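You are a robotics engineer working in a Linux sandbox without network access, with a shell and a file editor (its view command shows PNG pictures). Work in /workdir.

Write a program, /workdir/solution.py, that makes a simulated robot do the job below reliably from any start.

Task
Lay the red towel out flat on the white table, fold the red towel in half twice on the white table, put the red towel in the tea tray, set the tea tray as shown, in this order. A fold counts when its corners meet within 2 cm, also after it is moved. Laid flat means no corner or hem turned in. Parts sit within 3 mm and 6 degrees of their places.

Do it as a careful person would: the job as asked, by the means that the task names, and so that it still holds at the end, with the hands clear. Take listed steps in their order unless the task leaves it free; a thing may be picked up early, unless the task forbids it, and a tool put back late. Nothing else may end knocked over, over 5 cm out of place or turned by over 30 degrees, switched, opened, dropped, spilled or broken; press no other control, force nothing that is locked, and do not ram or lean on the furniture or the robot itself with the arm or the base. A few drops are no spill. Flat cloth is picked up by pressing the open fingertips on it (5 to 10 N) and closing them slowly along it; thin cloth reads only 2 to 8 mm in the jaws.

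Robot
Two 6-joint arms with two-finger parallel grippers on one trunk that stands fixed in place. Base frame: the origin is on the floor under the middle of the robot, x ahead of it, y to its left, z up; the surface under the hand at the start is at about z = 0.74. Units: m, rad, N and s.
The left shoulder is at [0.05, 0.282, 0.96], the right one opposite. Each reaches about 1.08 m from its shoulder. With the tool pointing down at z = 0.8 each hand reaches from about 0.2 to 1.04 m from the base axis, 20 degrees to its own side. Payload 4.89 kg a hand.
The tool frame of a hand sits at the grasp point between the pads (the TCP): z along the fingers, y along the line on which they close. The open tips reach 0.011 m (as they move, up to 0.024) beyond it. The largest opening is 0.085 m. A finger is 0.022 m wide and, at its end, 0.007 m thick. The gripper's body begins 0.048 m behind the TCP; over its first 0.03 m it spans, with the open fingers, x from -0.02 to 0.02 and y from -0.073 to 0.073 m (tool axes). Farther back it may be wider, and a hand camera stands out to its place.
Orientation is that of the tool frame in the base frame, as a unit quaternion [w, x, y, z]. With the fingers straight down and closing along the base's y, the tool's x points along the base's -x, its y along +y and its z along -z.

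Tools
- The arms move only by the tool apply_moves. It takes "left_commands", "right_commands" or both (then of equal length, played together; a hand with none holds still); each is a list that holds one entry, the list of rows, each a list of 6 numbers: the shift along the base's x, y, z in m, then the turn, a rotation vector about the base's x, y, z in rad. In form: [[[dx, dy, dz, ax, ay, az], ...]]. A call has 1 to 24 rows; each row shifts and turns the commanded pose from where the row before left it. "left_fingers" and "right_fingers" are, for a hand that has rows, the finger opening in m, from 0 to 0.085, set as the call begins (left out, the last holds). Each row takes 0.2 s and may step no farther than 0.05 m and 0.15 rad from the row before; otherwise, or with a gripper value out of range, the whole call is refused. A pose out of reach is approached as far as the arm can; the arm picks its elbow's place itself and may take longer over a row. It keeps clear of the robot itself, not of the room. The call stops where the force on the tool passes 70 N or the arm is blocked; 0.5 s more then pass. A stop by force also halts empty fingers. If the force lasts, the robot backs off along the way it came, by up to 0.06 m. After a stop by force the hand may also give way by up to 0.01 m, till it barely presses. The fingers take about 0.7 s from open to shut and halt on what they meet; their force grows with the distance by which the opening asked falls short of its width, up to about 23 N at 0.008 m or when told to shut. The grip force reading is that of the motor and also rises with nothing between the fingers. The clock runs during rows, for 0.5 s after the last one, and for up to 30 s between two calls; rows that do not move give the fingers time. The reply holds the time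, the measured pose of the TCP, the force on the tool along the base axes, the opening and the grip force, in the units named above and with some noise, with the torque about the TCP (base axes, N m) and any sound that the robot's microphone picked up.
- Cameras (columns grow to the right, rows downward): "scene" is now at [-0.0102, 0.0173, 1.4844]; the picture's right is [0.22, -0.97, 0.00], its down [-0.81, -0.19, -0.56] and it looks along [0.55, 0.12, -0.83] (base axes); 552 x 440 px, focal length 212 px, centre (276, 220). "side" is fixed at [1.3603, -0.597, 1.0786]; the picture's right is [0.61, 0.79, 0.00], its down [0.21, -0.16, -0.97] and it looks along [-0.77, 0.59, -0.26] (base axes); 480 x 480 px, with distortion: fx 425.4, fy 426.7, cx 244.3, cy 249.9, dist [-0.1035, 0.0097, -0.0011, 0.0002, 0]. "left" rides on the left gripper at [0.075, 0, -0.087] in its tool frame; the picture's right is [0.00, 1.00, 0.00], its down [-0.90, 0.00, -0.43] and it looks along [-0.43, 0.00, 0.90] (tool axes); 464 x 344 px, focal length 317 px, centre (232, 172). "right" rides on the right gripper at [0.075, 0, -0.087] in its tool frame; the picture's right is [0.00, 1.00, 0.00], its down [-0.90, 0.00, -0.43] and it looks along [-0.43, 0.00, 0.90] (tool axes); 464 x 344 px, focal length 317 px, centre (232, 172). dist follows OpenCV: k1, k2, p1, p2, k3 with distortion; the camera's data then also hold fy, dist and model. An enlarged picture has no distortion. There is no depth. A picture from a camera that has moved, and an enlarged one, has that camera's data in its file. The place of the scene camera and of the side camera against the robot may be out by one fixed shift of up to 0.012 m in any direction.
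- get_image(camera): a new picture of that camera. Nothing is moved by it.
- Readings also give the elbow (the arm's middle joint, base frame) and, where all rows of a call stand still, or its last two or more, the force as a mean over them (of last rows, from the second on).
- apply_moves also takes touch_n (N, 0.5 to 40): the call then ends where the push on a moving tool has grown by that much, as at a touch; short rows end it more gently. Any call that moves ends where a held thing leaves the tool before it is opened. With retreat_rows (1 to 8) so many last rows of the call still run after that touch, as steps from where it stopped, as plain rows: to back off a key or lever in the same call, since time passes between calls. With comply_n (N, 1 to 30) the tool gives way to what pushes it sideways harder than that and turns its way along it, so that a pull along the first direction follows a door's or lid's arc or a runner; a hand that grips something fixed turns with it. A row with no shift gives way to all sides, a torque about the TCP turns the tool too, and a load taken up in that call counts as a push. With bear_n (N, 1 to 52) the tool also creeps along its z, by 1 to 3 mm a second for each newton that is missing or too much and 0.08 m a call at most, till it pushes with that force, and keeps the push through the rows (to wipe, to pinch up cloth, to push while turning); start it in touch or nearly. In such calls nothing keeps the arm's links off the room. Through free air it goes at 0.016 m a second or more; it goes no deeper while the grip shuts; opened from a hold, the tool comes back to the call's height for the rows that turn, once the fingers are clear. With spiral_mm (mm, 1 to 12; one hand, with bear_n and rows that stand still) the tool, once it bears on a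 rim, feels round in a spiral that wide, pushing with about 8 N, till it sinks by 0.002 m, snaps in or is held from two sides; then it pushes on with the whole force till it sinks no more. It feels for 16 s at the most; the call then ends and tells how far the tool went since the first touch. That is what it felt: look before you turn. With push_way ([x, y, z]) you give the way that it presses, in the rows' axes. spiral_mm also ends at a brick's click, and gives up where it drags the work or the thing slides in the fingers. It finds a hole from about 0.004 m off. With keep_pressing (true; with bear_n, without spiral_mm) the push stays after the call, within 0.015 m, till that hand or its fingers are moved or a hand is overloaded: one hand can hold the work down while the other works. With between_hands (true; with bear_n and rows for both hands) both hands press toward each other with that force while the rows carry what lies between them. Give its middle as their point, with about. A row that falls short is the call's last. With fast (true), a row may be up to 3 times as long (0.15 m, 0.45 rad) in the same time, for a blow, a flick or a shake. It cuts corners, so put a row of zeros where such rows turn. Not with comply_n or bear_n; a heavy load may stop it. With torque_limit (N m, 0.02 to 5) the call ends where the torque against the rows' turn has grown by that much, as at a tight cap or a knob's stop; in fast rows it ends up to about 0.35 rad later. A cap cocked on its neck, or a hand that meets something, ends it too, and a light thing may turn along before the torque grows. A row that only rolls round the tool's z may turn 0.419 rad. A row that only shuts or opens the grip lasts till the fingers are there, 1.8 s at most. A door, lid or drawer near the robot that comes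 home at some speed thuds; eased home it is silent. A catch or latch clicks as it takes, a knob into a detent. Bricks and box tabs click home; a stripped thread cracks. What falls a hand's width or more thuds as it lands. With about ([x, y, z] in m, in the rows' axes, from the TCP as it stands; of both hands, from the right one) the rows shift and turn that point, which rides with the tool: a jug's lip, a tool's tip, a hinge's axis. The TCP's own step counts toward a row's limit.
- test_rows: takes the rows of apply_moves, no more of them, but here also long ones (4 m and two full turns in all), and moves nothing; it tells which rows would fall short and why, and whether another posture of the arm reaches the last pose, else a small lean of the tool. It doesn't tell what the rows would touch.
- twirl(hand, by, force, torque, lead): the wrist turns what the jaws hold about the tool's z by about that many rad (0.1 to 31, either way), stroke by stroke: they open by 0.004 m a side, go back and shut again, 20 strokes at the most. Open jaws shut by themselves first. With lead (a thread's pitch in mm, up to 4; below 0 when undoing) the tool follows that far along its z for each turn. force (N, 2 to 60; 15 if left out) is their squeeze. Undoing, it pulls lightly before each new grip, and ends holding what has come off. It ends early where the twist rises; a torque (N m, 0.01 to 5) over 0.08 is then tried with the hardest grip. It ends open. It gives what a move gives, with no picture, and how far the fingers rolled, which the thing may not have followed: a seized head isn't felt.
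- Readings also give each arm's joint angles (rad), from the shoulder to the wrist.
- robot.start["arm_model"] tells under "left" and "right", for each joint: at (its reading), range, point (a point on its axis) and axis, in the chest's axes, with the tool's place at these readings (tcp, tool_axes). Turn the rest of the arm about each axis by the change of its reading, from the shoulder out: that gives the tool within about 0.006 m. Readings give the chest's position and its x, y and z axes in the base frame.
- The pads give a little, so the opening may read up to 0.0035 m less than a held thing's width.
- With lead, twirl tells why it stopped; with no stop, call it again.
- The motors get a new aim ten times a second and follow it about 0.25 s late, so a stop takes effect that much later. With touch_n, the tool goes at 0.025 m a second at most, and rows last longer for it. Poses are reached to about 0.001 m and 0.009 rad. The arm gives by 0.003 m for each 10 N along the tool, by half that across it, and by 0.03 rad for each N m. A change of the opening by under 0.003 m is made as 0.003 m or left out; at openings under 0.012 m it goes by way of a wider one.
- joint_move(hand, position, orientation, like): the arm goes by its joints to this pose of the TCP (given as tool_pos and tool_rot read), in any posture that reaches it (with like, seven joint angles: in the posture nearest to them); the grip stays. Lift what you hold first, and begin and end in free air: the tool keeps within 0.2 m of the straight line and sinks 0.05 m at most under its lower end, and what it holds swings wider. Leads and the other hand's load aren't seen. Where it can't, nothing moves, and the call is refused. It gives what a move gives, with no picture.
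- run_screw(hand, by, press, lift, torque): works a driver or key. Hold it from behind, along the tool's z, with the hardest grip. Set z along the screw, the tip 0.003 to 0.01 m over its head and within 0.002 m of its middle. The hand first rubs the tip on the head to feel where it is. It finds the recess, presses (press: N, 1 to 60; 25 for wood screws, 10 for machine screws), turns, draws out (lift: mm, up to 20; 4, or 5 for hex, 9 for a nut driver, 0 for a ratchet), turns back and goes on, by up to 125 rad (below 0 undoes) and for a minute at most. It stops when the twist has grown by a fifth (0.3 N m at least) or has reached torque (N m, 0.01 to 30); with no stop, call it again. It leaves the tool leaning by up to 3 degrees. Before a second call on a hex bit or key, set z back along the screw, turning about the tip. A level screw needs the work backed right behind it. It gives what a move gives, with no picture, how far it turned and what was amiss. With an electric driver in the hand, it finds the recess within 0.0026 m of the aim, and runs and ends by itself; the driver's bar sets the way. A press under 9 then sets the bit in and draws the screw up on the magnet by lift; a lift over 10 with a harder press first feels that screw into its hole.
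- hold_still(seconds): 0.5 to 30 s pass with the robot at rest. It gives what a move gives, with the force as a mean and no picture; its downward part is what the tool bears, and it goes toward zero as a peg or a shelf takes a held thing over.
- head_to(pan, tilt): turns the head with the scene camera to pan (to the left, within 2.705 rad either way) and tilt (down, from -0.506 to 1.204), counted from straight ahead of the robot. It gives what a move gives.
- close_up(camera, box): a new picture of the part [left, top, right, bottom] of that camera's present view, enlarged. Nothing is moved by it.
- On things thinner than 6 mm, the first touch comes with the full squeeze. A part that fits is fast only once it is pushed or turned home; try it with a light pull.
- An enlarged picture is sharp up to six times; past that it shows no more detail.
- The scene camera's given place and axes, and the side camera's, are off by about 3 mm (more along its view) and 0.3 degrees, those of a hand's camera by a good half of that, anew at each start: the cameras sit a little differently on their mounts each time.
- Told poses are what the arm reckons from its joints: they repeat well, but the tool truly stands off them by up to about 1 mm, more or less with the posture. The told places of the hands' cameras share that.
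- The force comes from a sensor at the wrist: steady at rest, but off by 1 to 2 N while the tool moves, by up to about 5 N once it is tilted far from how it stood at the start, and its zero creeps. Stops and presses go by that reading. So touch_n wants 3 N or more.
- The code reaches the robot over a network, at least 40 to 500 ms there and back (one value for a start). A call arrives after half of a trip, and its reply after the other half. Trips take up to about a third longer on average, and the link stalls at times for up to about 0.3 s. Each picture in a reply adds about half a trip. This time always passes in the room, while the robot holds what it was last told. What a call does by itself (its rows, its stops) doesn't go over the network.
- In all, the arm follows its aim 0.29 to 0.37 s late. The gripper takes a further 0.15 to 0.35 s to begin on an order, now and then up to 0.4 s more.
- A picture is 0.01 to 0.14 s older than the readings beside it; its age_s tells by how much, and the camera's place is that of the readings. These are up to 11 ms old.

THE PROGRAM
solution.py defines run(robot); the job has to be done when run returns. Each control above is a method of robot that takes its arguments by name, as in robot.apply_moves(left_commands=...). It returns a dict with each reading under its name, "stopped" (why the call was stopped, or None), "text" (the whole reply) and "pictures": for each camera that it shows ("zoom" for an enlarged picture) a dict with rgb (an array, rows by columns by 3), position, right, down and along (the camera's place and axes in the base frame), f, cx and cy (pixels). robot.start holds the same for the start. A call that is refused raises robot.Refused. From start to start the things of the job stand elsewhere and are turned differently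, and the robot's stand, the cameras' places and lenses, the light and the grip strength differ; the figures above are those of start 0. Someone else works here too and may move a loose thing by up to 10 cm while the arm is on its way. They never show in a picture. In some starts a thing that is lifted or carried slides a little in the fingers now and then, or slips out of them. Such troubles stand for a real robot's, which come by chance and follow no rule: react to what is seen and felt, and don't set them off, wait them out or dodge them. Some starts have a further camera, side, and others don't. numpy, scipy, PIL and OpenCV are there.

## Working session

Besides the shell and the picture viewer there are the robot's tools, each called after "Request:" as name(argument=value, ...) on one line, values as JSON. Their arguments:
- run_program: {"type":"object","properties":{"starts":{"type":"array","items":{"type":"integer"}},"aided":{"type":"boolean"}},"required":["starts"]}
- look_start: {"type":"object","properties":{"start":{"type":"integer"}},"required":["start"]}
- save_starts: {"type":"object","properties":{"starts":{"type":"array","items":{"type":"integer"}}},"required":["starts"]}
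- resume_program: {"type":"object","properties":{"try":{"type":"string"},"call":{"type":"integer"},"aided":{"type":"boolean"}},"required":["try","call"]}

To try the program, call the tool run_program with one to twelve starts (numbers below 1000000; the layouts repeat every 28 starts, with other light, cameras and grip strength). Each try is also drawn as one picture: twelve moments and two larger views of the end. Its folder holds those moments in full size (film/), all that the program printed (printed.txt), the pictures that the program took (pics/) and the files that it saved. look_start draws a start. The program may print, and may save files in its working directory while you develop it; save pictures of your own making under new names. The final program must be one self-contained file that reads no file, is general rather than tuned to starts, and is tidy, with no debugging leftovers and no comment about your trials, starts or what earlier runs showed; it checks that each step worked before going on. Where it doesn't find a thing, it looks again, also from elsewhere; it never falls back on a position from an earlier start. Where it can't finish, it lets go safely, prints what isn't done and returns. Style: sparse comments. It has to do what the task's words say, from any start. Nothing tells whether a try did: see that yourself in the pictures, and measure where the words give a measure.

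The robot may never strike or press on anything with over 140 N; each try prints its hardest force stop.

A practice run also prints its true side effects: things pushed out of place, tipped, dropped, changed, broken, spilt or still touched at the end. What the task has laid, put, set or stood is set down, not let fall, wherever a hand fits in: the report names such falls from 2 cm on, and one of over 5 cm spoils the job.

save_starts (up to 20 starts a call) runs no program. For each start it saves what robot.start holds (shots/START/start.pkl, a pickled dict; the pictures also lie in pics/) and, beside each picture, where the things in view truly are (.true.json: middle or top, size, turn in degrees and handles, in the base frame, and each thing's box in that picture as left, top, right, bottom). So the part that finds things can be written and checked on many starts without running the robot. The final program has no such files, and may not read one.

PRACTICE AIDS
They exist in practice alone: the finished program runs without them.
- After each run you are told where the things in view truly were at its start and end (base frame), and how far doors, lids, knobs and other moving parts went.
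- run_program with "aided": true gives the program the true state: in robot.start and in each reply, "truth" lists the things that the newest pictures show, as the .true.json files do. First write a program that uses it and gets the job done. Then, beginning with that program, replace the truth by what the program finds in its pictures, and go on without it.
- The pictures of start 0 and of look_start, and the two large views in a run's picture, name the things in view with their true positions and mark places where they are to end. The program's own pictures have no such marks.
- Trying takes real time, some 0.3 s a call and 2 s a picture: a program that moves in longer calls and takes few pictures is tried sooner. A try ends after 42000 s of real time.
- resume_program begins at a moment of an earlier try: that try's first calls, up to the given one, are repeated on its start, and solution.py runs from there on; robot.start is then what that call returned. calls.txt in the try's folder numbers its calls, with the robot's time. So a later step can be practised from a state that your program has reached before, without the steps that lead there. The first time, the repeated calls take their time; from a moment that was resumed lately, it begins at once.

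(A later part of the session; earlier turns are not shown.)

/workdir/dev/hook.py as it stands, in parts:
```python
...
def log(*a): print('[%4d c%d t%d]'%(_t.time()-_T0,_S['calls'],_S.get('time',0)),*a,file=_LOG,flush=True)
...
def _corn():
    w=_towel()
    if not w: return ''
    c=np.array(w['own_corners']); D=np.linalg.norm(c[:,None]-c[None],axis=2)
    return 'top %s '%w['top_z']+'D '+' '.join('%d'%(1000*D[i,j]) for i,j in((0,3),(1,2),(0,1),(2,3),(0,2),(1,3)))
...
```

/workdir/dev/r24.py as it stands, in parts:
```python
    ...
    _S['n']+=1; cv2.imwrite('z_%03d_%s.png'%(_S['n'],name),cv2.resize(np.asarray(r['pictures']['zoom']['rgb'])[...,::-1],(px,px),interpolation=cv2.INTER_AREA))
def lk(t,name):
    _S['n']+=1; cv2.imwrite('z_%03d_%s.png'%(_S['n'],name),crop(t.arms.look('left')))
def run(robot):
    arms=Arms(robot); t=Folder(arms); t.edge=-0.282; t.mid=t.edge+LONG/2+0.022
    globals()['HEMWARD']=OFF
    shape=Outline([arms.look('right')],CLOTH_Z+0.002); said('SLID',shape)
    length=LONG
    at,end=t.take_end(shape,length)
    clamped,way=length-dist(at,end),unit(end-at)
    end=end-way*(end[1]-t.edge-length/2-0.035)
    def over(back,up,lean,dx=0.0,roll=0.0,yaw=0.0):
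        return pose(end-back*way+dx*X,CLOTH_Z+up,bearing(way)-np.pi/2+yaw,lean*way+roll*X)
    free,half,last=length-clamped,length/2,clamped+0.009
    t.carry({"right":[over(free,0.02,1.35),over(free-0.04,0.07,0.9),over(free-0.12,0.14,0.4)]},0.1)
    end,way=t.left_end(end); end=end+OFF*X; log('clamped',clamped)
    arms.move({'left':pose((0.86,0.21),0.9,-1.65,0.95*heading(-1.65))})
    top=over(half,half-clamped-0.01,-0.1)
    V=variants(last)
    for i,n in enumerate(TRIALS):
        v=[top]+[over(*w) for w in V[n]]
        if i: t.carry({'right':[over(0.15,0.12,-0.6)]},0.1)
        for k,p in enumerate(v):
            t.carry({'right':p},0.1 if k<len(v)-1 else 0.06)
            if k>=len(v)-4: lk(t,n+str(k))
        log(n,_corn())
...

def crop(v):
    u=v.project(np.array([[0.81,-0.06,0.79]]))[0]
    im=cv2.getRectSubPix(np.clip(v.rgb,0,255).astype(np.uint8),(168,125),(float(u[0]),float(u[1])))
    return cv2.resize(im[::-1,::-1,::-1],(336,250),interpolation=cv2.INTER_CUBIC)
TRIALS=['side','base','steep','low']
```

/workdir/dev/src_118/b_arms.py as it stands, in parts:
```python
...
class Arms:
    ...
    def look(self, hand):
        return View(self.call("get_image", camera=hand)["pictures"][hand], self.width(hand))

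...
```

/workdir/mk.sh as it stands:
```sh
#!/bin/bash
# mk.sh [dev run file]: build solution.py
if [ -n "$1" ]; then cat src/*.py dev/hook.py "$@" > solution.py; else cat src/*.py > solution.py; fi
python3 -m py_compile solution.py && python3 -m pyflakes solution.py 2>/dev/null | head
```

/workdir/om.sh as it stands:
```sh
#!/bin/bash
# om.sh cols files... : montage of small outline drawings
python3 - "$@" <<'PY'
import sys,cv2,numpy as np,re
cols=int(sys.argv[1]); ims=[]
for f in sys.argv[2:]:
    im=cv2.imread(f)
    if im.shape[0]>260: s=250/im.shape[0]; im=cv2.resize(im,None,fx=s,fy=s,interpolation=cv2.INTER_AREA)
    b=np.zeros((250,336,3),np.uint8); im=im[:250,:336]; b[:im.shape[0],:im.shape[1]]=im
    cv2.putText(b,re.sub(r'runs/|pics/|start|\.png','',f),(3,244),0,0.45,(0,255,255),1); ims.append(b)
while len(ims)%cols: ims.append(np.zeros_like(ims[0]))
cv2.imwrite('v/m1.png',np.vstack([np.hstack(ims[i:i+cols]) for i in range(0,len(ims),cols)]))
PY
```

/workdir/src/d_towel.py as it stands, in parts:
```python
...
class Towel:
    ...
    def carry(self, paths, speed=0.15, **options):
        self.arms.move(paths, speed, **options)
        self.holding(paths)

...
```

View /workdir/v/m1.png

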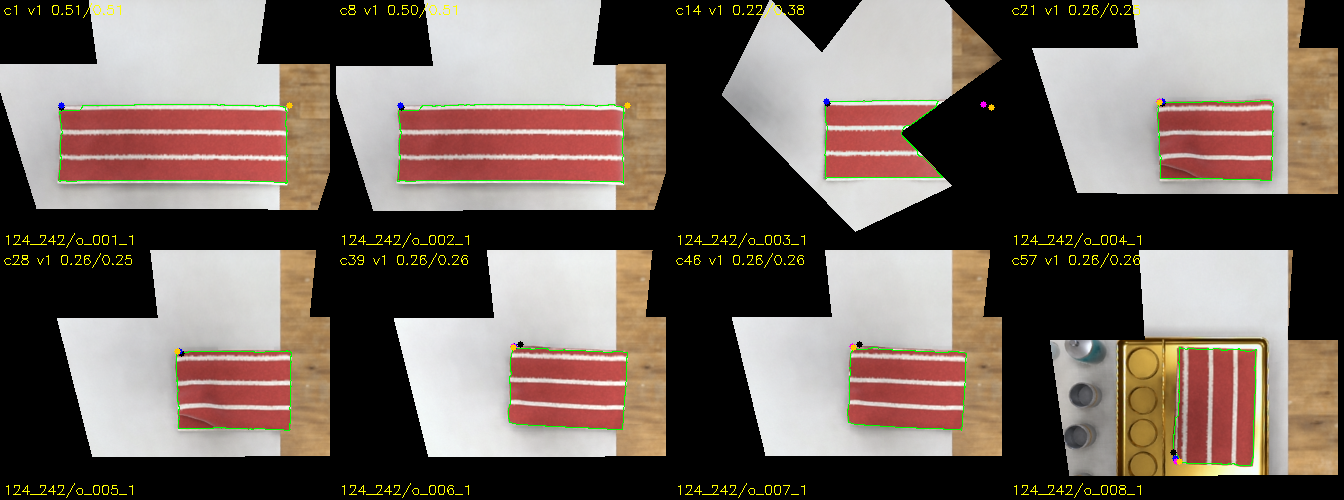

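```bash
cd /workdir && python3 - <<'E'
s=open('/workdir/dev/r24.py').read()
a=s.index("    top=over(half"); b=s.index("def crop(v)")
s=s[:a]+'''    V=variants(last,half,half-clamped-0.01)
    for i,n in enumerate(TRIALS):
        v=[over(*w) for w in V[n]]
        if i: t.carry({'right':[over(0.15,0.12,-0.6),over(half,half-clamped-0.02,0.0),over(free-0.12,0.14,0.5),over(free-0.03,0.06,1.1),over(free-0.12,0.14,0.4)]},0.15)
        for k,p in enumerate(v):
            t.carry({'right':p},0.1 if k<len(v)-1 else 0.06)
            if k>=len(v)-4: lk(t,n+str(k),max(0.79,p[2]-0.03))
        log(n,_corn())
def variants(last,half,top):
    return {'base':[(half,top,-0.1),(0.15,0.12,-0.6),(last+0.04,0.06,-0.8),(last,0.035,-0.8),(last,0.012,-0.8)],
       'late':[(half,top,0.5),(0.15,0.12,0.4),(last+0.06,0.06,0.2),(last+0.01,0.025,-0.3),(last,0.012,-0.8)],
       'mid':[(half,top,0.2),(0.15,0.12,0.0),(last+0.04,0.06,-0.1),(last+0.005,0.03,-0.4),(last,0.012,-0.8)],
       'later':[(half,top,0.8),(0.16,0.12,0.7),(last+0.07,0.05,0.5),(last+0.02,0.015,0.0),(last,0.012,-0.8)]}
OFF=0.025
'''+s[b:]
s=s.replace("def lk(t,name):","def lk(t,name,z):").replace("crop(t.arms.look('left'))","crop(t.arms.look('left'),z)").replace("def crop(v):","def crop(v,z):").replace("[[0.81,-0.06,0.79]]","[[0.81,-0.06,z]]")
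s=s.replace("TRIALS=['side','base','steep','low']","TRIALS=['late','later','mid']")
open('/workdir/dev/r24.py','w').write(s)
E
./mk.sh dev/r24.py
```

```text
(no output)
```

Request:
resume_program(try="113_start242", call=118, aided=true)

```text
start 242: the program ran to its end; ended at 394 s after 46 calls; force stops 0; side effects: tt towel is still touched; picture: runs/125_start242/film.png
truly, at the start (base frame, m): red towel middle [0.93, -0.049, 0.768], its own corners [[0.955, -0.044, 0.741], [1.036, -0.049, 0.741], [0.87, -0.022, 0.755], [0.772, -0.105, 0.743]], 17% lying open; white table top [0.87, 0.085, 0.74], turned 0.0 degrees; tea tray top [0.395, -0.138, 0.744], turned 0.0 degrees; glass holder middle [0.252, 0.124, 0.755], turned 74.0 degrees; gold-rimmed tea glass middle [0.269, 0.2, 0.78], turned 6.0 degrees; glass holder middle [0.35, 0.123, 0.755], turned 100.0 degrees; gold-rimmed tea glass middle [0.444, 0.203, 0.78], turned -96.0 degrees; glass holder middle [0.429, 0.112, 0.755], turned -79.0 degrees; gold-rimmed tea glass middle [0.518, 0.192, 0.78], turned 86.0 degrees; sugar shaker middle [0.518, 0.107, 0.772], turned 83.0 degrees; tea tray middle [0.395, -0.095, 0.752], turned 0.0 degrees; tea tray leaflet middle [0.44, 0.344, 0.873], turned 0.0 degrees; upholstery button middle [0.52, 0.5, 0.806], turned 90.0 degrees; fixings tray middle [0.66, 0.57, 0.82], turned 90.0 degrees; upholstery button middle [0.52, 0.59, 0.806], turned 90.0 degrees
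truly, at the end (base frame, m): red towel middle [0.824, -0.137, 0.745], its own corners [[0.892, -0.027, 0.741], [0.896, -0.025, 0.742], [0.892, -0.034, 0.774], [0.89, -0.033, 0.776]], 26% lying open; white table top [0.87, 0.085, 0.74], turned 0.0 degrees; tea tray top [0.395, -0.138, 0.744], turned 0.0 degrees; glass holder middle [0.252, 0.124, 0.755], turned 74.0 degrees; gold-rimmed tea glass middle [0.269, 0.2, 0.78], turned 6.0 degrees; glass holder middle [0.35, 0.123, 0.755], turned 100.0 degrees; gold-rimmed tea glass middle [0.444, 0.203, 0.78], turned -96.0 degrees; glass holder middle [0.429, 0.112, 0.755], turned -79.0 degrees; gold-rimmed tea glass middle [0.518, 0.192, 0.78], turned 86.0 degrees; sugar shaker middle [0.518, 0.107, 0.772], turned 83.0 degrees; fixings tray middle [0.66, 0.57, 0.82], turned 90.0 degrees; tea tray leaflet middle [0.44, 0.344, 0.873], turned 0.0 degrees; upholstery button middle [0.52, 0.5, 0.806], turned 90.0 degrees
truly, parts that move: button press lever turns from 0 (shut) to 80 (open) degrees: -0 at the start, -0 to -0 on the way, -0 at the end; button press ram slides from 0 (shut) to 42 (open) mm: 0 at the start, 0 to 0 on the way, 0 at the end
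```

```bash
cd /workdir && cat runs/125*/log.txt | cut -c1-200; ./om.sh 4 runs/125*/z_*.png
```

```text
[   0 c1 t304] SLID at [0.737, -0.294] sides [152.0, 449.0, 149.0, 454.0] dents [0.0, 4.0, 10.0, 1.0] top 0.751 D 455 456 4 3 455 456 (885,155,1) (889,156,2) (889,-300,-2) (887,-300,-5)
[  71 c14 t337] clamped 0.01856454093229548
[ 143 c24 t353] late top 0.778 D 37 34 4 4 34 37
[ 236 c35 t373] later top 0.778 D 37 36 4 2 36 37
[ 334 c46 t393] mid top 0.777 D 35 33 4 3 33 35
```

View /workdir/v/m1.png

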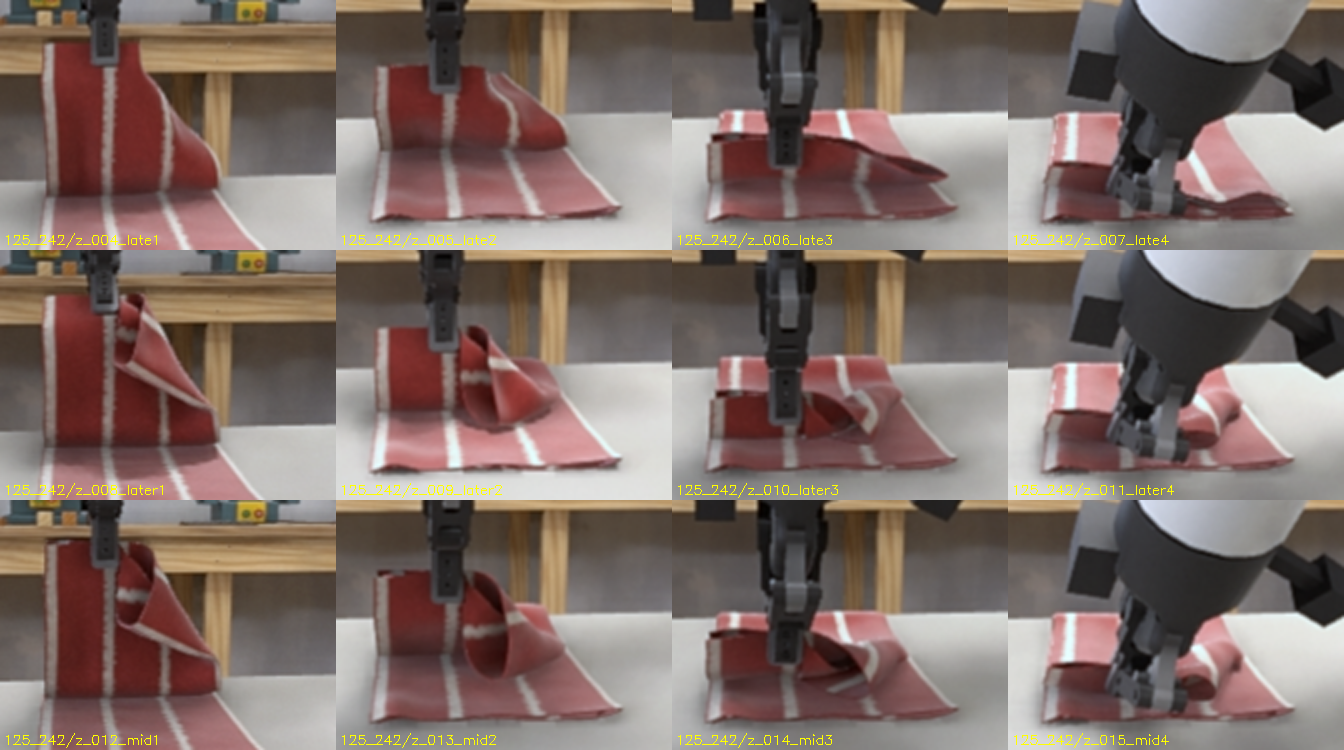

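```bash
cd /workdir; ls; cat src/e_fold.py
```

```text
__pycache__
brief.sh
dev
fd.sh
fl.sh
last.sh
lg.py
mk.sh
mont.py
om.sh
pics
rr.sh
runs
shots
solution.py
src
start0
summ.py
sv.sh
v
zm.sh
zz.sh


# ---------------------------------------------------------------- folding

JUT = 0.022  # how far the folded towel is pushed over the table's edge
CREASE = 0.042  # opening for pinching up the first crease
HEMWARD = 0.025  # an end is held nearer to the loose hems, which sag more than the first crease


def ends(frame):
    """The middles of a frame's right and left sides."""
    return (frame[0] + frame[1]) / 2, (frame[2] + frame[3]) / 2


class Folder(Towel):
    def close_view(self, at, height=0.44):
        """The outline of the folded towel, from straight above."""
        self.arms.travel({"left": PARKED, "right": viewpoint("right", at, height)}, 0.9, fingers=OPEN, rest=1)
        return Outline([self.arms.look("right")], CLOTH_Z + 0.002)

    def look_again(self):
        self.let_go()
        shape = self.survey()
        return self.inspect(shape) if shape.area > 0.4 * LONG * SHORT else self.close_view(shape.middle)

    def fold_lengthwise(self, shape):
        """Pinch up both ends of the long middle line, and lay the two halves down as one."""
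        arms = self.arms
        right, left = ends(shape.frame())
        half = dist(left, right) / 2 - 0.022

        def bar(middle, z, angle=np.pi / 2, tilt=0.0):
            return {hand: pose(middle + SIDE[hand] * half * heading(angle), z, angle - np.pi * (hand == "right"),
                               (tilt, 0.35 * (hand == "left"))) for hand in HANDS}

        def carry(steps, **options):
            self.carry({hand: [step[hand] for step in steps] for hand in HANDS}, 0.12, **options)

        spots = bar((left + right) / 2, CLOTH_Z, bearing(left - right))
        arms.travel({hand: shifted(p, z=0.1) for hand, p in spots.items()}, 0.88, fingers=CREASE)
        empty = dict(spots)
        for newtons in (8, 10, 10):
            if empty:
                for hand in self.pinch(empty, CREASE, newtons):
                    del empty[hand]
        if empty:
            raise Trouble("the crease could not be pinched")
        length = (SHORT - CREASE) / 2
        end = np.array([NEAR + 0.045 + CREASE / 2, self.mid])
        path = drape(pose(end, CLOTH_Z + 0.013), -X, length, 0.06)
        top = CLOTH_Z + length + 0.03
        lifted = {hand: shifted(p, z=top - CLOTH_Z) for hand, p in spots.items()}
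        carry([lifted, bar(path[0][:2], top, tilt=0.3)], rest=4)
        carry([bar(p[:2], p[2], tilt=tilt) for p, tilt in zip(path, np.linspace(0.3, 0.5, len(path)))])
        arms.grip(HANDS, 0.02, 3)
        arms.shift(HANDS, -0.035 * X, 0.05, speed=0.1)
        return self.inspect(self.close_view(end + 0.5 * length * X))

    def push(self, start, by):
        """Press on the folded towel with open fingers and move it along the table."""
        arms = self.arms
        arms.travel({"left": PARKED, "right": shifted(start, z=0.02)}, 0.86, fingers=OPEN)
        arms.feel("right", shifted(start, z=-0.012), 3)
        arms.grip(["right"], OPEN, 3, bear_n=4)
        count = int(np.linalg.norm(by) / 0.008) + 1
        arms.play({"right": [[*(by / count), 0, 0, 0, 0]] * count}, bear_n=4)
        arms.shift(["right"], z=0.08)

    def slide_out(self, shape, length):
        """Slide the towel till its right end juts over the table's edge."""
        for slack in (0.004, 0.004, 0.007, 0.01, 0.013):
            right, left = ends(shape.frame())
            by = (self.edge - JUT + length - left[1]) * Y
            if abs(by[1]) < slack:
                return shape
            spot = pose((right[0], self.edge + 0.035 - min(by[1], 0.0)), CLOTH_Z - 0.008, np.pi / 2)
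            self.push(spot, by)
            shape = self.close_view(shape.middle + by)
        raise Trouble("the towel does not slide to the table's edge")

    def back_off(self):
        """Let go of the jutting end and bring the hand up."""
        here = self.arms.pose("right")
        self.arms.grip(["right"], 0.05, 3)
        self.arms.move({"right": [shifted(here, -0.06 * Y), pose(here[:2] - 0.1 * Y, 0.9, 0.0, (0, 0.8))]})

    def take_end(self, shape, length):
        """Take the right end by its faces; tells where the fingertips are, and the place across from them."""
        arms = self.arms
        for _ in range(3):
            shape = self.slide_out(shape, length)
            right, left = ends(shape.frame() + HEMWARD * X)
            way = unit(left - right)
            at = right + way * (self.edge - 0.003 - right[1]) / way[1]
            yaw = bearing(way) - np.pi / 2
            jaws = pose(at, TABLE_Z + 0.003, yaw, 1.4 * way)
            arms.move({"right": [pose(at - 0.1 * way, 0.9, yaw, 0.8 * way), shifted(jaws, -0.08 * way)]}, fingers=0.07)
            arms.move({"right": jaws}, 0.08)
            arms.grip(["right"], 0.0, 5)
            if arms.width("right") > HELD:
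                return at, left
            self.back_off()
            shape = self.close_view(shape.middle)
        raise Trouble("the towel's end could not be taken")

    def left_end(self, near):
        """The middle of the strip's left end and the way it points, as the left hand sees them."""
        self.arms.move({"left": viewpoint("left", near, 0.3, -0.8)}, rest=1)
        mask = Outline([self.arms.look("left")], CLOTH_Z + 0.002).mask
        frame = Shape(mask & (TOP.y > TOP.y[mask.any(0)].max() - 0.11), "towel").frame()
        return ends(frame)[1], unit(left_of(frame[2] - frame[3]) + ends(frame)[1] - ends(frame)[0])

    def fold_crosswise(self, shape):
        """Take the strip's right end, draw the strip to the edge and lay that end on the other."""
        arms = self.arms
        length = dist(*ends(shape.frame()))
        at, end = self.take_end(shape, length)
        clamped, way = length - dist(at, end), unit(end - at)
        end = end - way * (end[1] - self.edge - length / 2 - 0.035)

        def over(back, up, lean):
            return pose(end - back * way, CLOTH_Z + up, bearing(way) - np.pi / 2, lean * way)

        free, half, last = length - clamped, length / 2, clamped + 0.009
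        self.carry({"right": [over(free, 0.02, 1.35), over(free - 0.04, 0.07, 0.9), over(free - 0.12, 0.14, 0.4)]}, 0.1)
        end, way = self.left_end(end)
        end = end + HEMWARD * X
        self.park_left()
        self.carry({"right": [over(half, half - clamped - 0.01, -0.1), over(0.15, 0.12, -0.6),
                              over(last + 0.04, 0.06, -0.8), over(last, 0.035, -0.8)]}, 0.1)
        self.carry({"right": over(last, 0.012, -0.8)}, 0.06)
        arms.grip(["right"], 0.022, 3)
        arms.shift(["right"], 0.05 * way, 0.055, speed=0.08)
        return self.close_view(end - way * half / 2)

    def hang(self, shape):
        """Take the folded towel by its fold and lift it till it hangs; tells where it lay along x."""
        x = self.take_end(shape, LONG / 2)[0][0]
        self.carry({"right": [pose((x, self.edge + out), TABLE_Z + up, 0.0, (0, lean)) for out, up, lean in
                              ((0.0, 0.03, 1.3), (0.03, 0.1, 1.0), (0.09, 0.17, 0.5), (0.14, 0.26, 0.0))]}, 0.12)
        return x

    def settle(self, shape):
        """Let tucked corners fall out by hanging the folded towel, and lay it back."""
        x = self.hang(shape)
        path = drape(pose((x, self.edge - 0.003), CLOTH_Z + 0.003), -Y, LONG / 2 - JUT, 0.1)
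        self.carry({"right": shifted(path[0], z=0.025)}, rest=4)
        self.carry({"right": [p + pose((0, 0), 0, lean=tilt * Y)
                              for p, tilt in zip(path, np.linspace(0.0, 1.4, len(path)))]}, 0.1)
        self.back_off()
        return self.close_view(np.array([x - HEMWARD, self.edge + LONG / 4 - JUT]))

    def put_in(self, shape, middle, angle, floor):
        """Lay the folded towel in the tray, whose long way is at an angle."""
        arms = self.arms
        self.hang(shape)
        length, way = LONG / 2 - JUT, heading(angle + 0.05)  # held off centre, it trails askew
        top, end = floor + length + 0.05, middle + (LONG / 4 - JUT) * way + 0.7 * HEMWARD * left_of(way)
        path = drape(pose(end, floor + 0.014, bearing(way) + np.pi / 2), way, length, 0.07)
        self.carry({"right": shifted(path[0], z=top - path[0][2])}, 0.15, rest=4)
        self.carry({"right": [p + pose((0, 0), 0, lean=-tilt * way)
                              for p, tilt in zip(path, np.linspace(0.0, 0.7, len(path)))]}, 0.1)
        arms.grip(["right"], 0.022, 3)
        arms.shift(["right"], 0.05 * way, 0.055, speed=0.08)

    def is_folded(self, shape, length, slack=0.016):
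        """Whether the layers lie so truly on each other that the outline has the size of one."""
        frame = shape.frame()
        more = sides(frame)
        more = np.roll(more, int(more[0] > more[1])) - np.tile((SHORT / 2, length), 2)
        return -0.02 < more.min() and more.max() < np.min(slack) and all(shape.dents(frame) < slack)

    def fold_again(self, shape):
        """The second fold, shaken out where corners may be tucked in."""
        shape = self.fold_crosswise(shape)
        neat = self.is_folded(shape, LONG / 2) and shape.is_smooth()
        return self.settle(shape) if not neat and self.is_folded(shape, LONG / 2, 0.05) else shape
```

```bash
cd /workdir; cat src/d_towel.py
```

```text
# ---------------------------------------------------------------- handling the towel

Pinch = namedtuple("Pinch", "opening inset")
SHALLOW = Pinch(0.042, 0.037)
DEEP = Pinch(0.04, 0.066)  # since a sharply bent tip keeps its crease
TRAILING = SHORT - 0.04  # cloth that hangs from a held hem
NEAR, FAR = 0.68, 0.99  # the free stretch of the table along x, from the tea set to the end of reach
ROUNDS, PATIENCE = 40, 10  # in all, and of turning the towel over before it is opened out anew
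STRAIGHT, BRUSHED = 0.008, 0.013  # most that a flat hem strays from its line, and a tip that was brushed out
PARKED = pose((0.6, 0.27), 1.09)
HOIST = TABLE_Z + 0.79  # from this height the towel hangs with room for a level hand under it
HELD, PINCHED = 0.0008, 0.0018  # least opening with cloth in the jaws, and with a fold of it
# Height of the hand and its distance from the free end, as shares of the trailing length.
DRAPE = [(1.07, 0.0), (1.0, 0.0), (0.9, 0.2), (0.7, 0.48), (0.5, 0.69), (0.3, 0.85), (0.15, 0.93), (0.0, 1.0)]


def drape(end, way, length, drag):
    """Poses that lower hanging cloth so that its free end is trailed and never pushed."""
    return [shifted(end, -way * (length * (1 - out) + drag * up), length * up) for up, out in DRAPE]


def level(hand, xy, z, roll=0.0, inward=0.3):
    """A pose that points ahead with its pads upright and its camera below, or rolled from there."""
    yaw = -inward * SIDE[hand]
    return pose(xy, z, yaw - SIDE[hand] * roll, 1.4 * heading(yaw))


def lowest_tip(views, at):
    """The lowest point of the body that is red in all the views, of a towel that hangs over a place."""
    grid = Grid(at - 0.15, at + 0.15, 0.003)
    points = np.array([grid.points(z) for z in np.arange(HOIST - 0.58, HOIST - 0.2, grid.step)])
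    masks = [cv2.dilate(closed(redness(view) > 0.16).astype(np.float32), disc(2)) for view in views]
    body = points[largest(np.all([view.sample(mask, points) > 0.5 for view, mask in zip(views, masks)], 0))]
    if len(body) < 500:
        raise Trouble("the hanging towel is not in sight")
    rays = body - views[1].origin
    rise = rays[:, 2] / np.linalg.norm(rays, axis=1)
    return body[rise < rise.min() + 0.015].mean(0)


def within_left_reach(corner):
    return dist(corner.at + 0.035 * corner.inward, (0.06, 0.42)) < 1.0


def table_edge(view):
    """The y of the table's right edge."""
    grid = Grid((0.66, -0.5), (0.95, 0.0), 0.002)
    points = grid.points(TABLE_Z)
    rgb = view.sample(view.rgb, points)
    white = (rgb.max(2) - rgb.min(2) < 0.12 * rgb.max(2)) & (rgb.min(2) > 60) & view.sees(points)
    white = ndimage.binary_opening(white, np.ones((5, 3)))
    rows = white.any(1)
    if rows.mean() < 0.3:
        raise Trouble("the table is not in sight")
    return float(np.percentile(grid.y[white[rows].argmax(1)], 25))


class Towel:
    def __init__(self, arms):
        self.arms = arms
        self.edge = None  # y of the table's right edge
        self.mid = None  # y of the middle of the spread towel
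        self.shunned = []  # places where the towel could not be lifted

    def park_left(self):
        if dist(self.arms.pose("left")[:3], PARKED[:3]) > 0.02:
            self.arms.travel({"left": PARKED}, 0.9, fingers=OPEN)

    def is_free(self, at):
        """Whether a hand can come down there without meeting the tea set or missing the table."""
        return NEAR - 0.015 - 0.06 * (at[1] < self.edge + 0.3) < at[0] < 1.1 and 0 < at[1] - self.edge < 0.54

    def survey(self):
        """The towel's outline, with further looks from elsewhere while it is not on the free stretch."""
        views = []
        for x, aside, lean in ((0.65, 0.0, 0.2), (0.4, -0.08, -0.15), (0.8, 0.12, 0.2)):
            y = aside + (-0.06 if self.mid is None else self.mid)
            self.arms.travel({"left": PARKED, "right": pose((x, y), 1.14, lean=(lean, 0))},
                             0.95, fingers=OPEN, rest=1)
            views.append(self.arms.look("right"))
            try:
                if self.mid is None:
                    self.edge = table_edge(views[-1])
                    self.mid = self.edge + LONG / 2 + 0.022
                shape = Outline(views)
            except Trouble as trouble:
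                print("Looking again:", trouble)
                continue
            if shape.area > 0.07 * LONG * SHORT and (len(views) > 1 or shape.middle[0] > NEAR + 0.04):
                return shape
        raise Trouble("the towel is not in sight")

    def inspect(self, shape):
        """A sharper outline, each hand looking down on its own side."""
        spots = {}
        for hand in HANDS:
            y = self.mid + SIDE[hand] * 0.165
            spots[hand] = pose((min(shape.middle[0] - 0.02, 0.82), y), 1.02, -SIDE[hand] * np.pi / 2,
                               (0.2, SIDE[hand] * 0.1))
        self.arms.travel(spots, 0.9, fingers=OPEN, rest=1)
        return Outline(shape.views + [self.arms.look(hand) for hand in HANDS])

    def touch_pose(self, hand, at, facing):
        """A pose with both fingertips level on the cloth, closing across the way it faces."""
        # The left wrist has to lean away from the leaflet that stands beside the table's free stretch.
        least = min(0.4, 3.5 * (at[1] - self.mid - 0.155) + 1.8 * max(0.0, at[0] - 0.9)) if hand == "left" else -1.0
        liked = np.array([0.0, max(0.0, least + 0.1)])
        options = []
        for swerve in (0, -0.2, 0.2, -0.45, 0.45, -0.8, 0.8):
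            for flip in (0, -np.pi, np.pi, -2 * np.pi, 2 * np.pi):
                yaw = bearing(facing) + swerve + flip
                for lean in np.arange(-0.5, 0.51, 0.05):
                    p = pose(at, CLOTH_Z, yaw, lean * heading(yaw))
                    if p[5] > least:
                        options.append((dist(p[4:], liked) + 1.5 * abs(swerve) + 0.4 * abs(np.sin(flip / 2)), p))
        options = [p for _, p in sorted(options, key=lambda option: option[0]) if can_roll(hand, p)]
        if not options or not self.is_free(at):
            raise Trouble("there is no room for the hand at a corner")
        return next((p for p in options if in_reach(hand, p)), eased(hand, options[0]))

    def pinch(self, spots, opening, newtons):
        """Pinch up the cloth at each spot; tells which hands hold some."""
        arms = self.arms
        short_by = 0.013 * (opening / OPEN) ** 2
        arms.move({hand: [shifted(p, z=0.04), shifted(p, z=0.003 - short_by)]
                   for hand, p in spots.items()}, speed=0.12, fingers=opening)
        arms.grip(spots, opening, 4, bear_n=newtons)
        arms.grip(spots, 0.0, 4, bear_n=newtons)
        arms.play({hand: [[0, 0, 0.012, 0, 0, 0]] * 2 for hand in spots})
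        return [hand for hand in spots if arms.width(hand) > PINCHED]

    def take(self, corners, shape, pinch=SHALLOW):
        """Take a corner in each of the given hands."""
        corners = dict(corners)
        opening, inset = pinch

        def spots():
            return {hand: self.touch_pose(hand, c.at + inset * heading(bearing(c.inward) + 0.22 * c.side),
                                          hem_way(c, c.side)) for hand, c in corners.items()}

        for _ in range(3):
            self.arms.travel({hand: shifted(p, z=0.12) for hand, p in spots().items()},
                             0.88, fingers=OPEN, rest=1)
            for hand, expected in corners.items():
                close = Outline(shape.views + [self.arms.look(hand)])
                near = [c._replace(side=expected.side) for c in close.corners(widest=3.0)
                        if dist(c.at, expected.at) < 0.05]
                if not near:
                    raise Trouble("a corner is not where it was")
                corners[hand] = min(near, key=lambda c: c.angle + 20 * dist(c.at, expected.at))
            for hand in self.pinch(spots(), opening, 8):
                del corners[hand]
            if not corners:
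                return
            self.arms.grip(corners, opening, 2)
            opening, inset = opening + 0.006, inset + 0.004
        raise Trouble("a corner could not be pinched")

    def holding(self, hands):
        if any(self.arms.width(hand) < HELD for hand in hands):
            raise Trouble("the towel slipped out of the fingers")

    def carry(self, paths, speed=0.15, **options):
        self.arms.move(paths, speed, **options)
        self.holding(paths)

    def stretch(self, x, z, yaws, most):
        """Lift the towel in both hands and draw it taut; tells the gap between the hands."""
        arms = self.arms
        gap = min(dist(arms.pose("left")[:3], arms.pose("right")[:3]), most) - 0.015
        left = self.mid + 0.2
        self.carry({"left": pose((x, left), z, yaws["left"], (0, 0.15)),
                    "right": pose((x, left - gap), z, yaws["right"])}, rest=2)
        taut = arms.feel("right", shifted(arms.pose("right"), (gap - most) * Y), 3.0)
        self.holding(HANDS)
        return dist(*(arms.pose(hand)[:2] for hand in HANDS)) - 0.006 * taut

    def trail(self, end, z, leans, way, drag, most=LONG - 0.03):
        """Draw the held hem taut and trail the towel onto the table, the hem's middle ending at a place."""
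        yaws = {hand: -SIDE[hand] * np.pi / 2 for hand in HANDS}
        gap = self.stretch(np.clip(end[0] - way * (TRAILING + drag), NEAR + 0.06, 0.88), CLOTH_Z + SHORT + 0.01,
                           yaws, most)
        paths = {hand: drape(pose(end + SIDE[hand] * gap / 2 * Y, z, yaws[hand], lean), way * X, TRAILING, drag)
                 for hand, lean in zip(HANDS, leans)}
        self.carry({hand: path[0] for hand, path in paths.items()}, rest=3)
        self.carry(paths, 0.13)

    def lay_away(self, corners, shape, **options):
        """Take a hem and carry it away, so that the opposite hem lands near and straight."""
        self.take(corners, shape)
        self.trail((FAR, self.mid + 0.012), CLOTH_Z + 0.008, ((0.5, 0.4), (0.35, 0)), 1,
                   FAR - NEAR + 0.015 - TRAILING, **options)
        self.arms.grip(HANDS, 0.03, 3)
        self.arms.shift(HANDS, 0.02 * X, 0.07)

    def lay_toward(self, corners, shape):
        """Take the straight near hem, trail the towel out beyond it and wipe the pinches flat."""
        arms, opening = self.arms, SHALLOW.opening
        pull, back = opening / 2 + 0.015, 0.016
        self.take(corners, shape)
        self.trail((NEAR + 0.03 + pull - back, self.mid), CLOTH_Z + 0.017, ((0, 0.25), (0, 0)), -1, 0.08)
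        arms.shift(HANDS, back * X, -0.014, speed=0.05)
        for part in (0.0, 0.6, 1.0):
            arms.grip(HANDS, part * opening, 3, bear_n=6)
        arms.play({hand: [[-pull / 4, 0.001 * SIDE[hand], 0, 0, 0, 0]] * 4 for hand in HANDS}, bear_n=4)
        arms.shift(HANDS, z=0.07)

    def left_view(self):
        self.arms.travel({"left": pose((0.77, self.mid + 0.14), 1.07, -np.pi / 2, (0.1, 0.08))},
                         0.9, fingers=OPEN, rest=1)
        return Outline([self.arms.look("left")])

    def best_hem(self, shape, corners, liked, least=0.45):
        """Two corners with a long hem lying on top between them; of two hems the near (1) or the far (-1)."""
        best, best_rank = None, -np.inf
        for left, right in permutations(corners, 2):
            length, way = dist(left.at, right.at), unit(left.at - right.at)
            if not 0.34 < length < LONG + 0.03 or way[1] < 0.5 or not within_left_reach(left):
                continue
            line = np.linspace(right.at, left.at, 21)[3:-2]
            for side in (1, -1):
                inward = -side * left_of(way)
                bare = np.mean(TOP.at(shape.mask, line - 0.04 * inward) < 0.5)
                score = min(shape.along_stripes(line + 0.035 * inward, way), bare + 0.45)
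                score -= sum(0.25 * max(0.0, c.angle - 1.7) for c in (left, right)) + 1.5 * max(0, 0.43 - length)
                if score > least and score + 0.25 * side * liked > best_rank:
                    best_rank = score + 0.25 * side * liked
                    best = {"left": left._replace(side=side), "right": right._replace(side=-side)}
        return best

    def free_corners(self, shape, widest=2.6):
        return [c for c in shape.corners(widest=widest) if self.is_free(c.at + 0.035 * c.inward)]

    def grab_anywhere(self, shape):
        arms = self.arms
        depth = cv2.distanceTransform(shape.mask.astype(np.uint8), cv2.DIST_L2, 5)
        depth *= (TOP.y > self.edge + 0.02) & ((TOP.y < self.edge + 0.25) | (TOP.x[:, None] > NEAR))
        if not depth.any():
            raise Trouble("the towel is out of reach")
        spot = eased("right", pose(TOP.place(np.unravel_index(depth.argmax(), depth.shape)), CLOTH_Z))
        arms.travel({"right": shifted(spot, z=0.1)}, 0.9, fingers=0.05)
        arms.feel("right", shifted(spot, z=-0.01), 6)
        for opening in (0.05, 0.0):
            arms.grip(["right"], opening, 4, bear_n=8)

    def lift(self, shape):
        """Lift the towel in the right hand, by the part that juts out most."""
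        tips = [c for c in self.free_corners(shape, 3.0) if self.is_free(c.at + DEEP.inset * c.inward)]
        self.park_left()
        if tips:
            first = min(tips, key=lambda c: c.angle - 6 * dist(c.at, shape.middle)
                        + 12 * max(0, c.at[0] - 0.95, c.at[1] - 0.15, self.mid - 0.23 - c.at[1])
                        + 3 * sum(dist(c.at, at) < 0.07 for at in self.shunned))
            self.shunned.append(first.at)
            self.take({"right": shape.with_side(first)}, shape, DEEP)
            self.shunned.clear()
        else:
            self.grab_anywhere(shape)
        self.carry({"right": shifted(self.arms.pose("right"), z=0.4)}, 0.22)

    def take_lowest(self, holder, taker):
        """Take the hanging towel's lowest tip by its faces; tells how far it hung below the other hand."""
        arms = self.arms
        at = np.array([0.8, self.mid - 0.02 + 0.06 * SIDE[holder]])
        for inward in (0.3, 0.65, 0.15):
            self.carry({holder: level(holder, at, HOIST, 2.5, inward)}, 0.22)
            views = []
            for yaw, sight in -SIDE[taker] * np.array([(0.5, 0.8), (0.25, 0.2), (0.0, -0.45)]):
                arms.move({taker: pose(at - 0.26 * heading(sight), HOIST - 0.4, yaw, 1.2 * heading(yaw))},
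                          fingers=OPEN, rest=2)
                views.append(arms.look(taker))
            tip = lowest_tip(views, at)
            jaws = level(taker, tip, max(tip[2] + 0.006, HOIST - 0.54))
            way = unit(jaws[4:])
            arms.move({taker: [shifted(jaws, -0.12 * way, -0.015), shifted(jaws, 0.018 * way, -0.015),
                               shifted(jaws, 0.018 * way)]}, 0.15, rest=1)
            arms.grip([taker], 0.0, 5)
            self.holding([holder])
            if arms.width(taker) > HELD:
                return HOIST - tip[2]
        raise Trouble("the hanging tip could not be taken")

    def hand_over(self, holder, taker):
        """Bring the lower hand up past the upper one, which then lets go."""
        at = {hand: np.array([0.8, self.mid - 0.06 + 0.11 * SIDE[hand]]) for hand in HANDS}
        aside = level(holder, at[holder], HOIST - 0.22, 2.5)
        self.carry({holder: aside, taker: [level(taker, at[taker], HOIST - 0.22, 1.6),
                                           level(taker, at[taker], HOIST - 0.08, 2.5)]}, 0.2)
        self.arms.grip([holder], OPEN, 4)
        self.arms.move({holder: shifted(aside, -0.2 * X)})

    def take_diagonal(self):
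        """Pass the hanging towel from hand to hand till they hold opposite corners."""
        for k, (holder, taker) in enumerate(3 * [HANDS[::-1], HANDS]):
            if self.take_lowest(holder, taker) > LONG + 0.015 and k:
                return
            self.hand_over(holder, taker)
        raise Trouble("the towel does not hang by a corner")

    def lay_diagonal(self, way):
        """Draw two opposite corners apart and lay them down, the two loose ones trailing."""
        yaws = {hand: -SIDE[hand] * np.pi / 2 for hand in HANDS}
        self.carry({hand: level(hand, (0.8, self.mid - 0.09 + 0.24 * SIDE[hand]), HOIST - 0.3, np.pi / 2, 0.2)
                    for hand in HANDS}, rest=1)
        gap = self.stretch(0.82 - 0.06 * way, CLOTH_Z + 0.3, yaws, np.hypot(LONG, SHORT) - 0.02)
        end = np.array([0.85 + 0.11 * way, self.mid + 0.185])
        ends = {"left": pose(end, CLOTH_Z + 0.01, yaws["left"], (0.5, 0.4) if way > 0 else (0, 0.2)),
                "right": pose(end - gap * Y, CLOTH_Z + 0.02, yaws["right"])}
        self.carry({hand: drape(p, way * X, 0.24, 0.035) for hand, p in ends.items()})
        self.arms.grip(["left"], 0.05, 3)
        return end

    def open_out(self, shape):
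        """From a heap: lay it down by two opposite corners, which bares a long hem, and lay it out by that hem."""
        self.lift(shape)
        for way, least in ((-1, 0.2), (1, 0.2), (-1, -0.3)):
            self.take_diagonal()
            laid = self.lay_diagonal(way)
            shape = self.left_view()
            in_hand = Corner(self.arms.pose("right")[:2] - 0.015 * Y, Y, 0.0)
            loose = [c for c in self.free_corners(shape) if dist(c.at, in_hand.at) > 0.34 and dist(c.at, laid) > 0.1]
            hem = self.best_hem(shape, loose + [in_hand], -1, least)
            if hem:
                return self.lay_away({"left": hem["left"]}, shape, most=LONG)
        raise Trouble("no hem lies bare")

    def is_flat(self, shape, slack=BRUSHED):
        frame = shape.frame()
        lack = np.tile([SHORT, LONG], 2) - sides(frame)
        return lack[0::2].max() < 0.011 and lack[1::2].max() < 0.015 and shape.dents(frame).max() < slack

    def near_hem_is_straight(self, shape):
        frame = shape.frame()
        return shape.dents(frame)[[0, 3]].max() < BRUSHED and sides(frame)[3] > LONG - 0.018

    def hooked(self, shape):
        """The corners where just the tip is turned in."""
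        frame = shape.frame()
        return [k for k in range(4) if STRAIGHT <= shape.dents(frame)[k] < 0.026
                and shape.dents(frame, 0.045)[k] < STRAIGHT and self.is_free(frame[k] + 0.04 * bisector(frame, k))]

    def brush(self, shape, k):
        """Hold the towel down with one hand and sweep the other's fingertips out over a corner."""
        arms, frame = self.arms, shape.frame()
        holder, wiper = HANDS if k < 2 else HANDS[::-1]
        inward, inset = bisector(frame, k), 2 * shape.dents(frame)[k] + 0.024
        end = eased(wiper, pose(frame[k], CLOTH_Z + 0.006, -SIDE[wiper] * np.pi / 2,
                                (0.5 * (k == 2), 0.4 * (wiper == "left"))))
        spots = {holder: pose(frame[k] + 0.33 * unit(frame.mean(0) - frame[k] + 0.2 * inward),
                              CLOTH_Z + 0.006, -SIDE[holder] * np.pi / 2),
                 wiper: shifted(end, inset * inward)}
        arms.travel({hand: shifted(p, z=0.03) for hand, p in spots.items()}, 0.86, fingers=0.0)
        arms.move(spots, 0.08)
        arms.grip(HANDS, 0.0, 6, bear_n=5)
        arms.play({wiper: [[0, 0, 0.0045, 0, 0, 0]] + [[*(-inward * inset / 8), 0, 0, 0, 0]] * 8})
        arms.shift(HANDS, z=0.07)

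    def let_go(self):
        """Bring whatever cloth is held down to the table and open the hands."""
        arms = self.arms
        hands = [hand for hand in HANDS if HELD < arms.width(hand) < 0.016]
        if not hands:
            return
        hands = [hand for hand in hands if all(arms.pose(hand)[2] > arms.pose(other)[2] - 0.1 for other in hands)]
        for hand in set(HANDS) - set(hands):
            arms.grip([hand], OPEN, 3)
            arms.travel({hand: pose((0.6, 0.27 * SIDE[hand]), 1.09)}, 0.95)
        gap = min(dist(*(arms.pose(hand)[:2] for hand in HANDS)), 0.4) if len(hands) == 2 else 0.0
        paths = {}
        for hand in hands:
            here = arms.pose(hand)
            end = pose((NEAR + 0.06, self.mid + SIDE[hand] * gap / 2), CLOTH_Z + 0.015, here[3],
                       (0, 0.25 * (hand == "left")))
            paths[hand] = [shifted(here, z=max(0.0, 1.0 - here[2]))] + drape(end, -X, 0.2, 0.0)
        arms.move(paths, 0.18)
        arms.grip(hands, 0.05, 3)

    def lay_flat(self):
        """Turn the towel over by its near hem till that hem lands straight, then lay it out by that hem."""
        patience, laid, hooks, before = PATIENCE, None, [], 1.0
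        for _ in range(ROUNDS):
            try:
                self.let_go()
                shape = self.survey()
                covered = shape.area / (LONG * SHORT)
                if covered > 0.75:
                    shape = self.inspect(shape)
                    if laid == "toward" and self.is_flat(shape, BRUSHED if hooks else STRAIGHT):
                        return shape
                hooks = self.hooked(shape) if laid == "toward" and covered > 0.75 and not hooks else []
                for k in hooks:
                    self.brush(shape, k)
                if hooks:
                    continue
                hopeful = patience > 0 and covered > min(0.66, before + 0.08)
                hem = hopeful and self.best_hem(shape, self.free_corners(shape), 1)
                patience, before = (patience - 1, covered) if hem else (PATIENCE, 0.0)
                ready = laid == "away" and covered > 0.75 and self.near_hem_is_straight(shape)
                laid = "toward" if hem and ready and hem["left"].side > 0 else "away"
                if not hem:
                    self.open_out(shape)
                elif laid == "toward":
                    self.lay_toward(hem, shape)
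                else:
                    self.lay_away(hem, shape)
            except Trouble as trouble:
                print("Trying again:", trouble)
                patience, laid = patience - 2, None
        raise Trouble("the towel does not lie flat")
```

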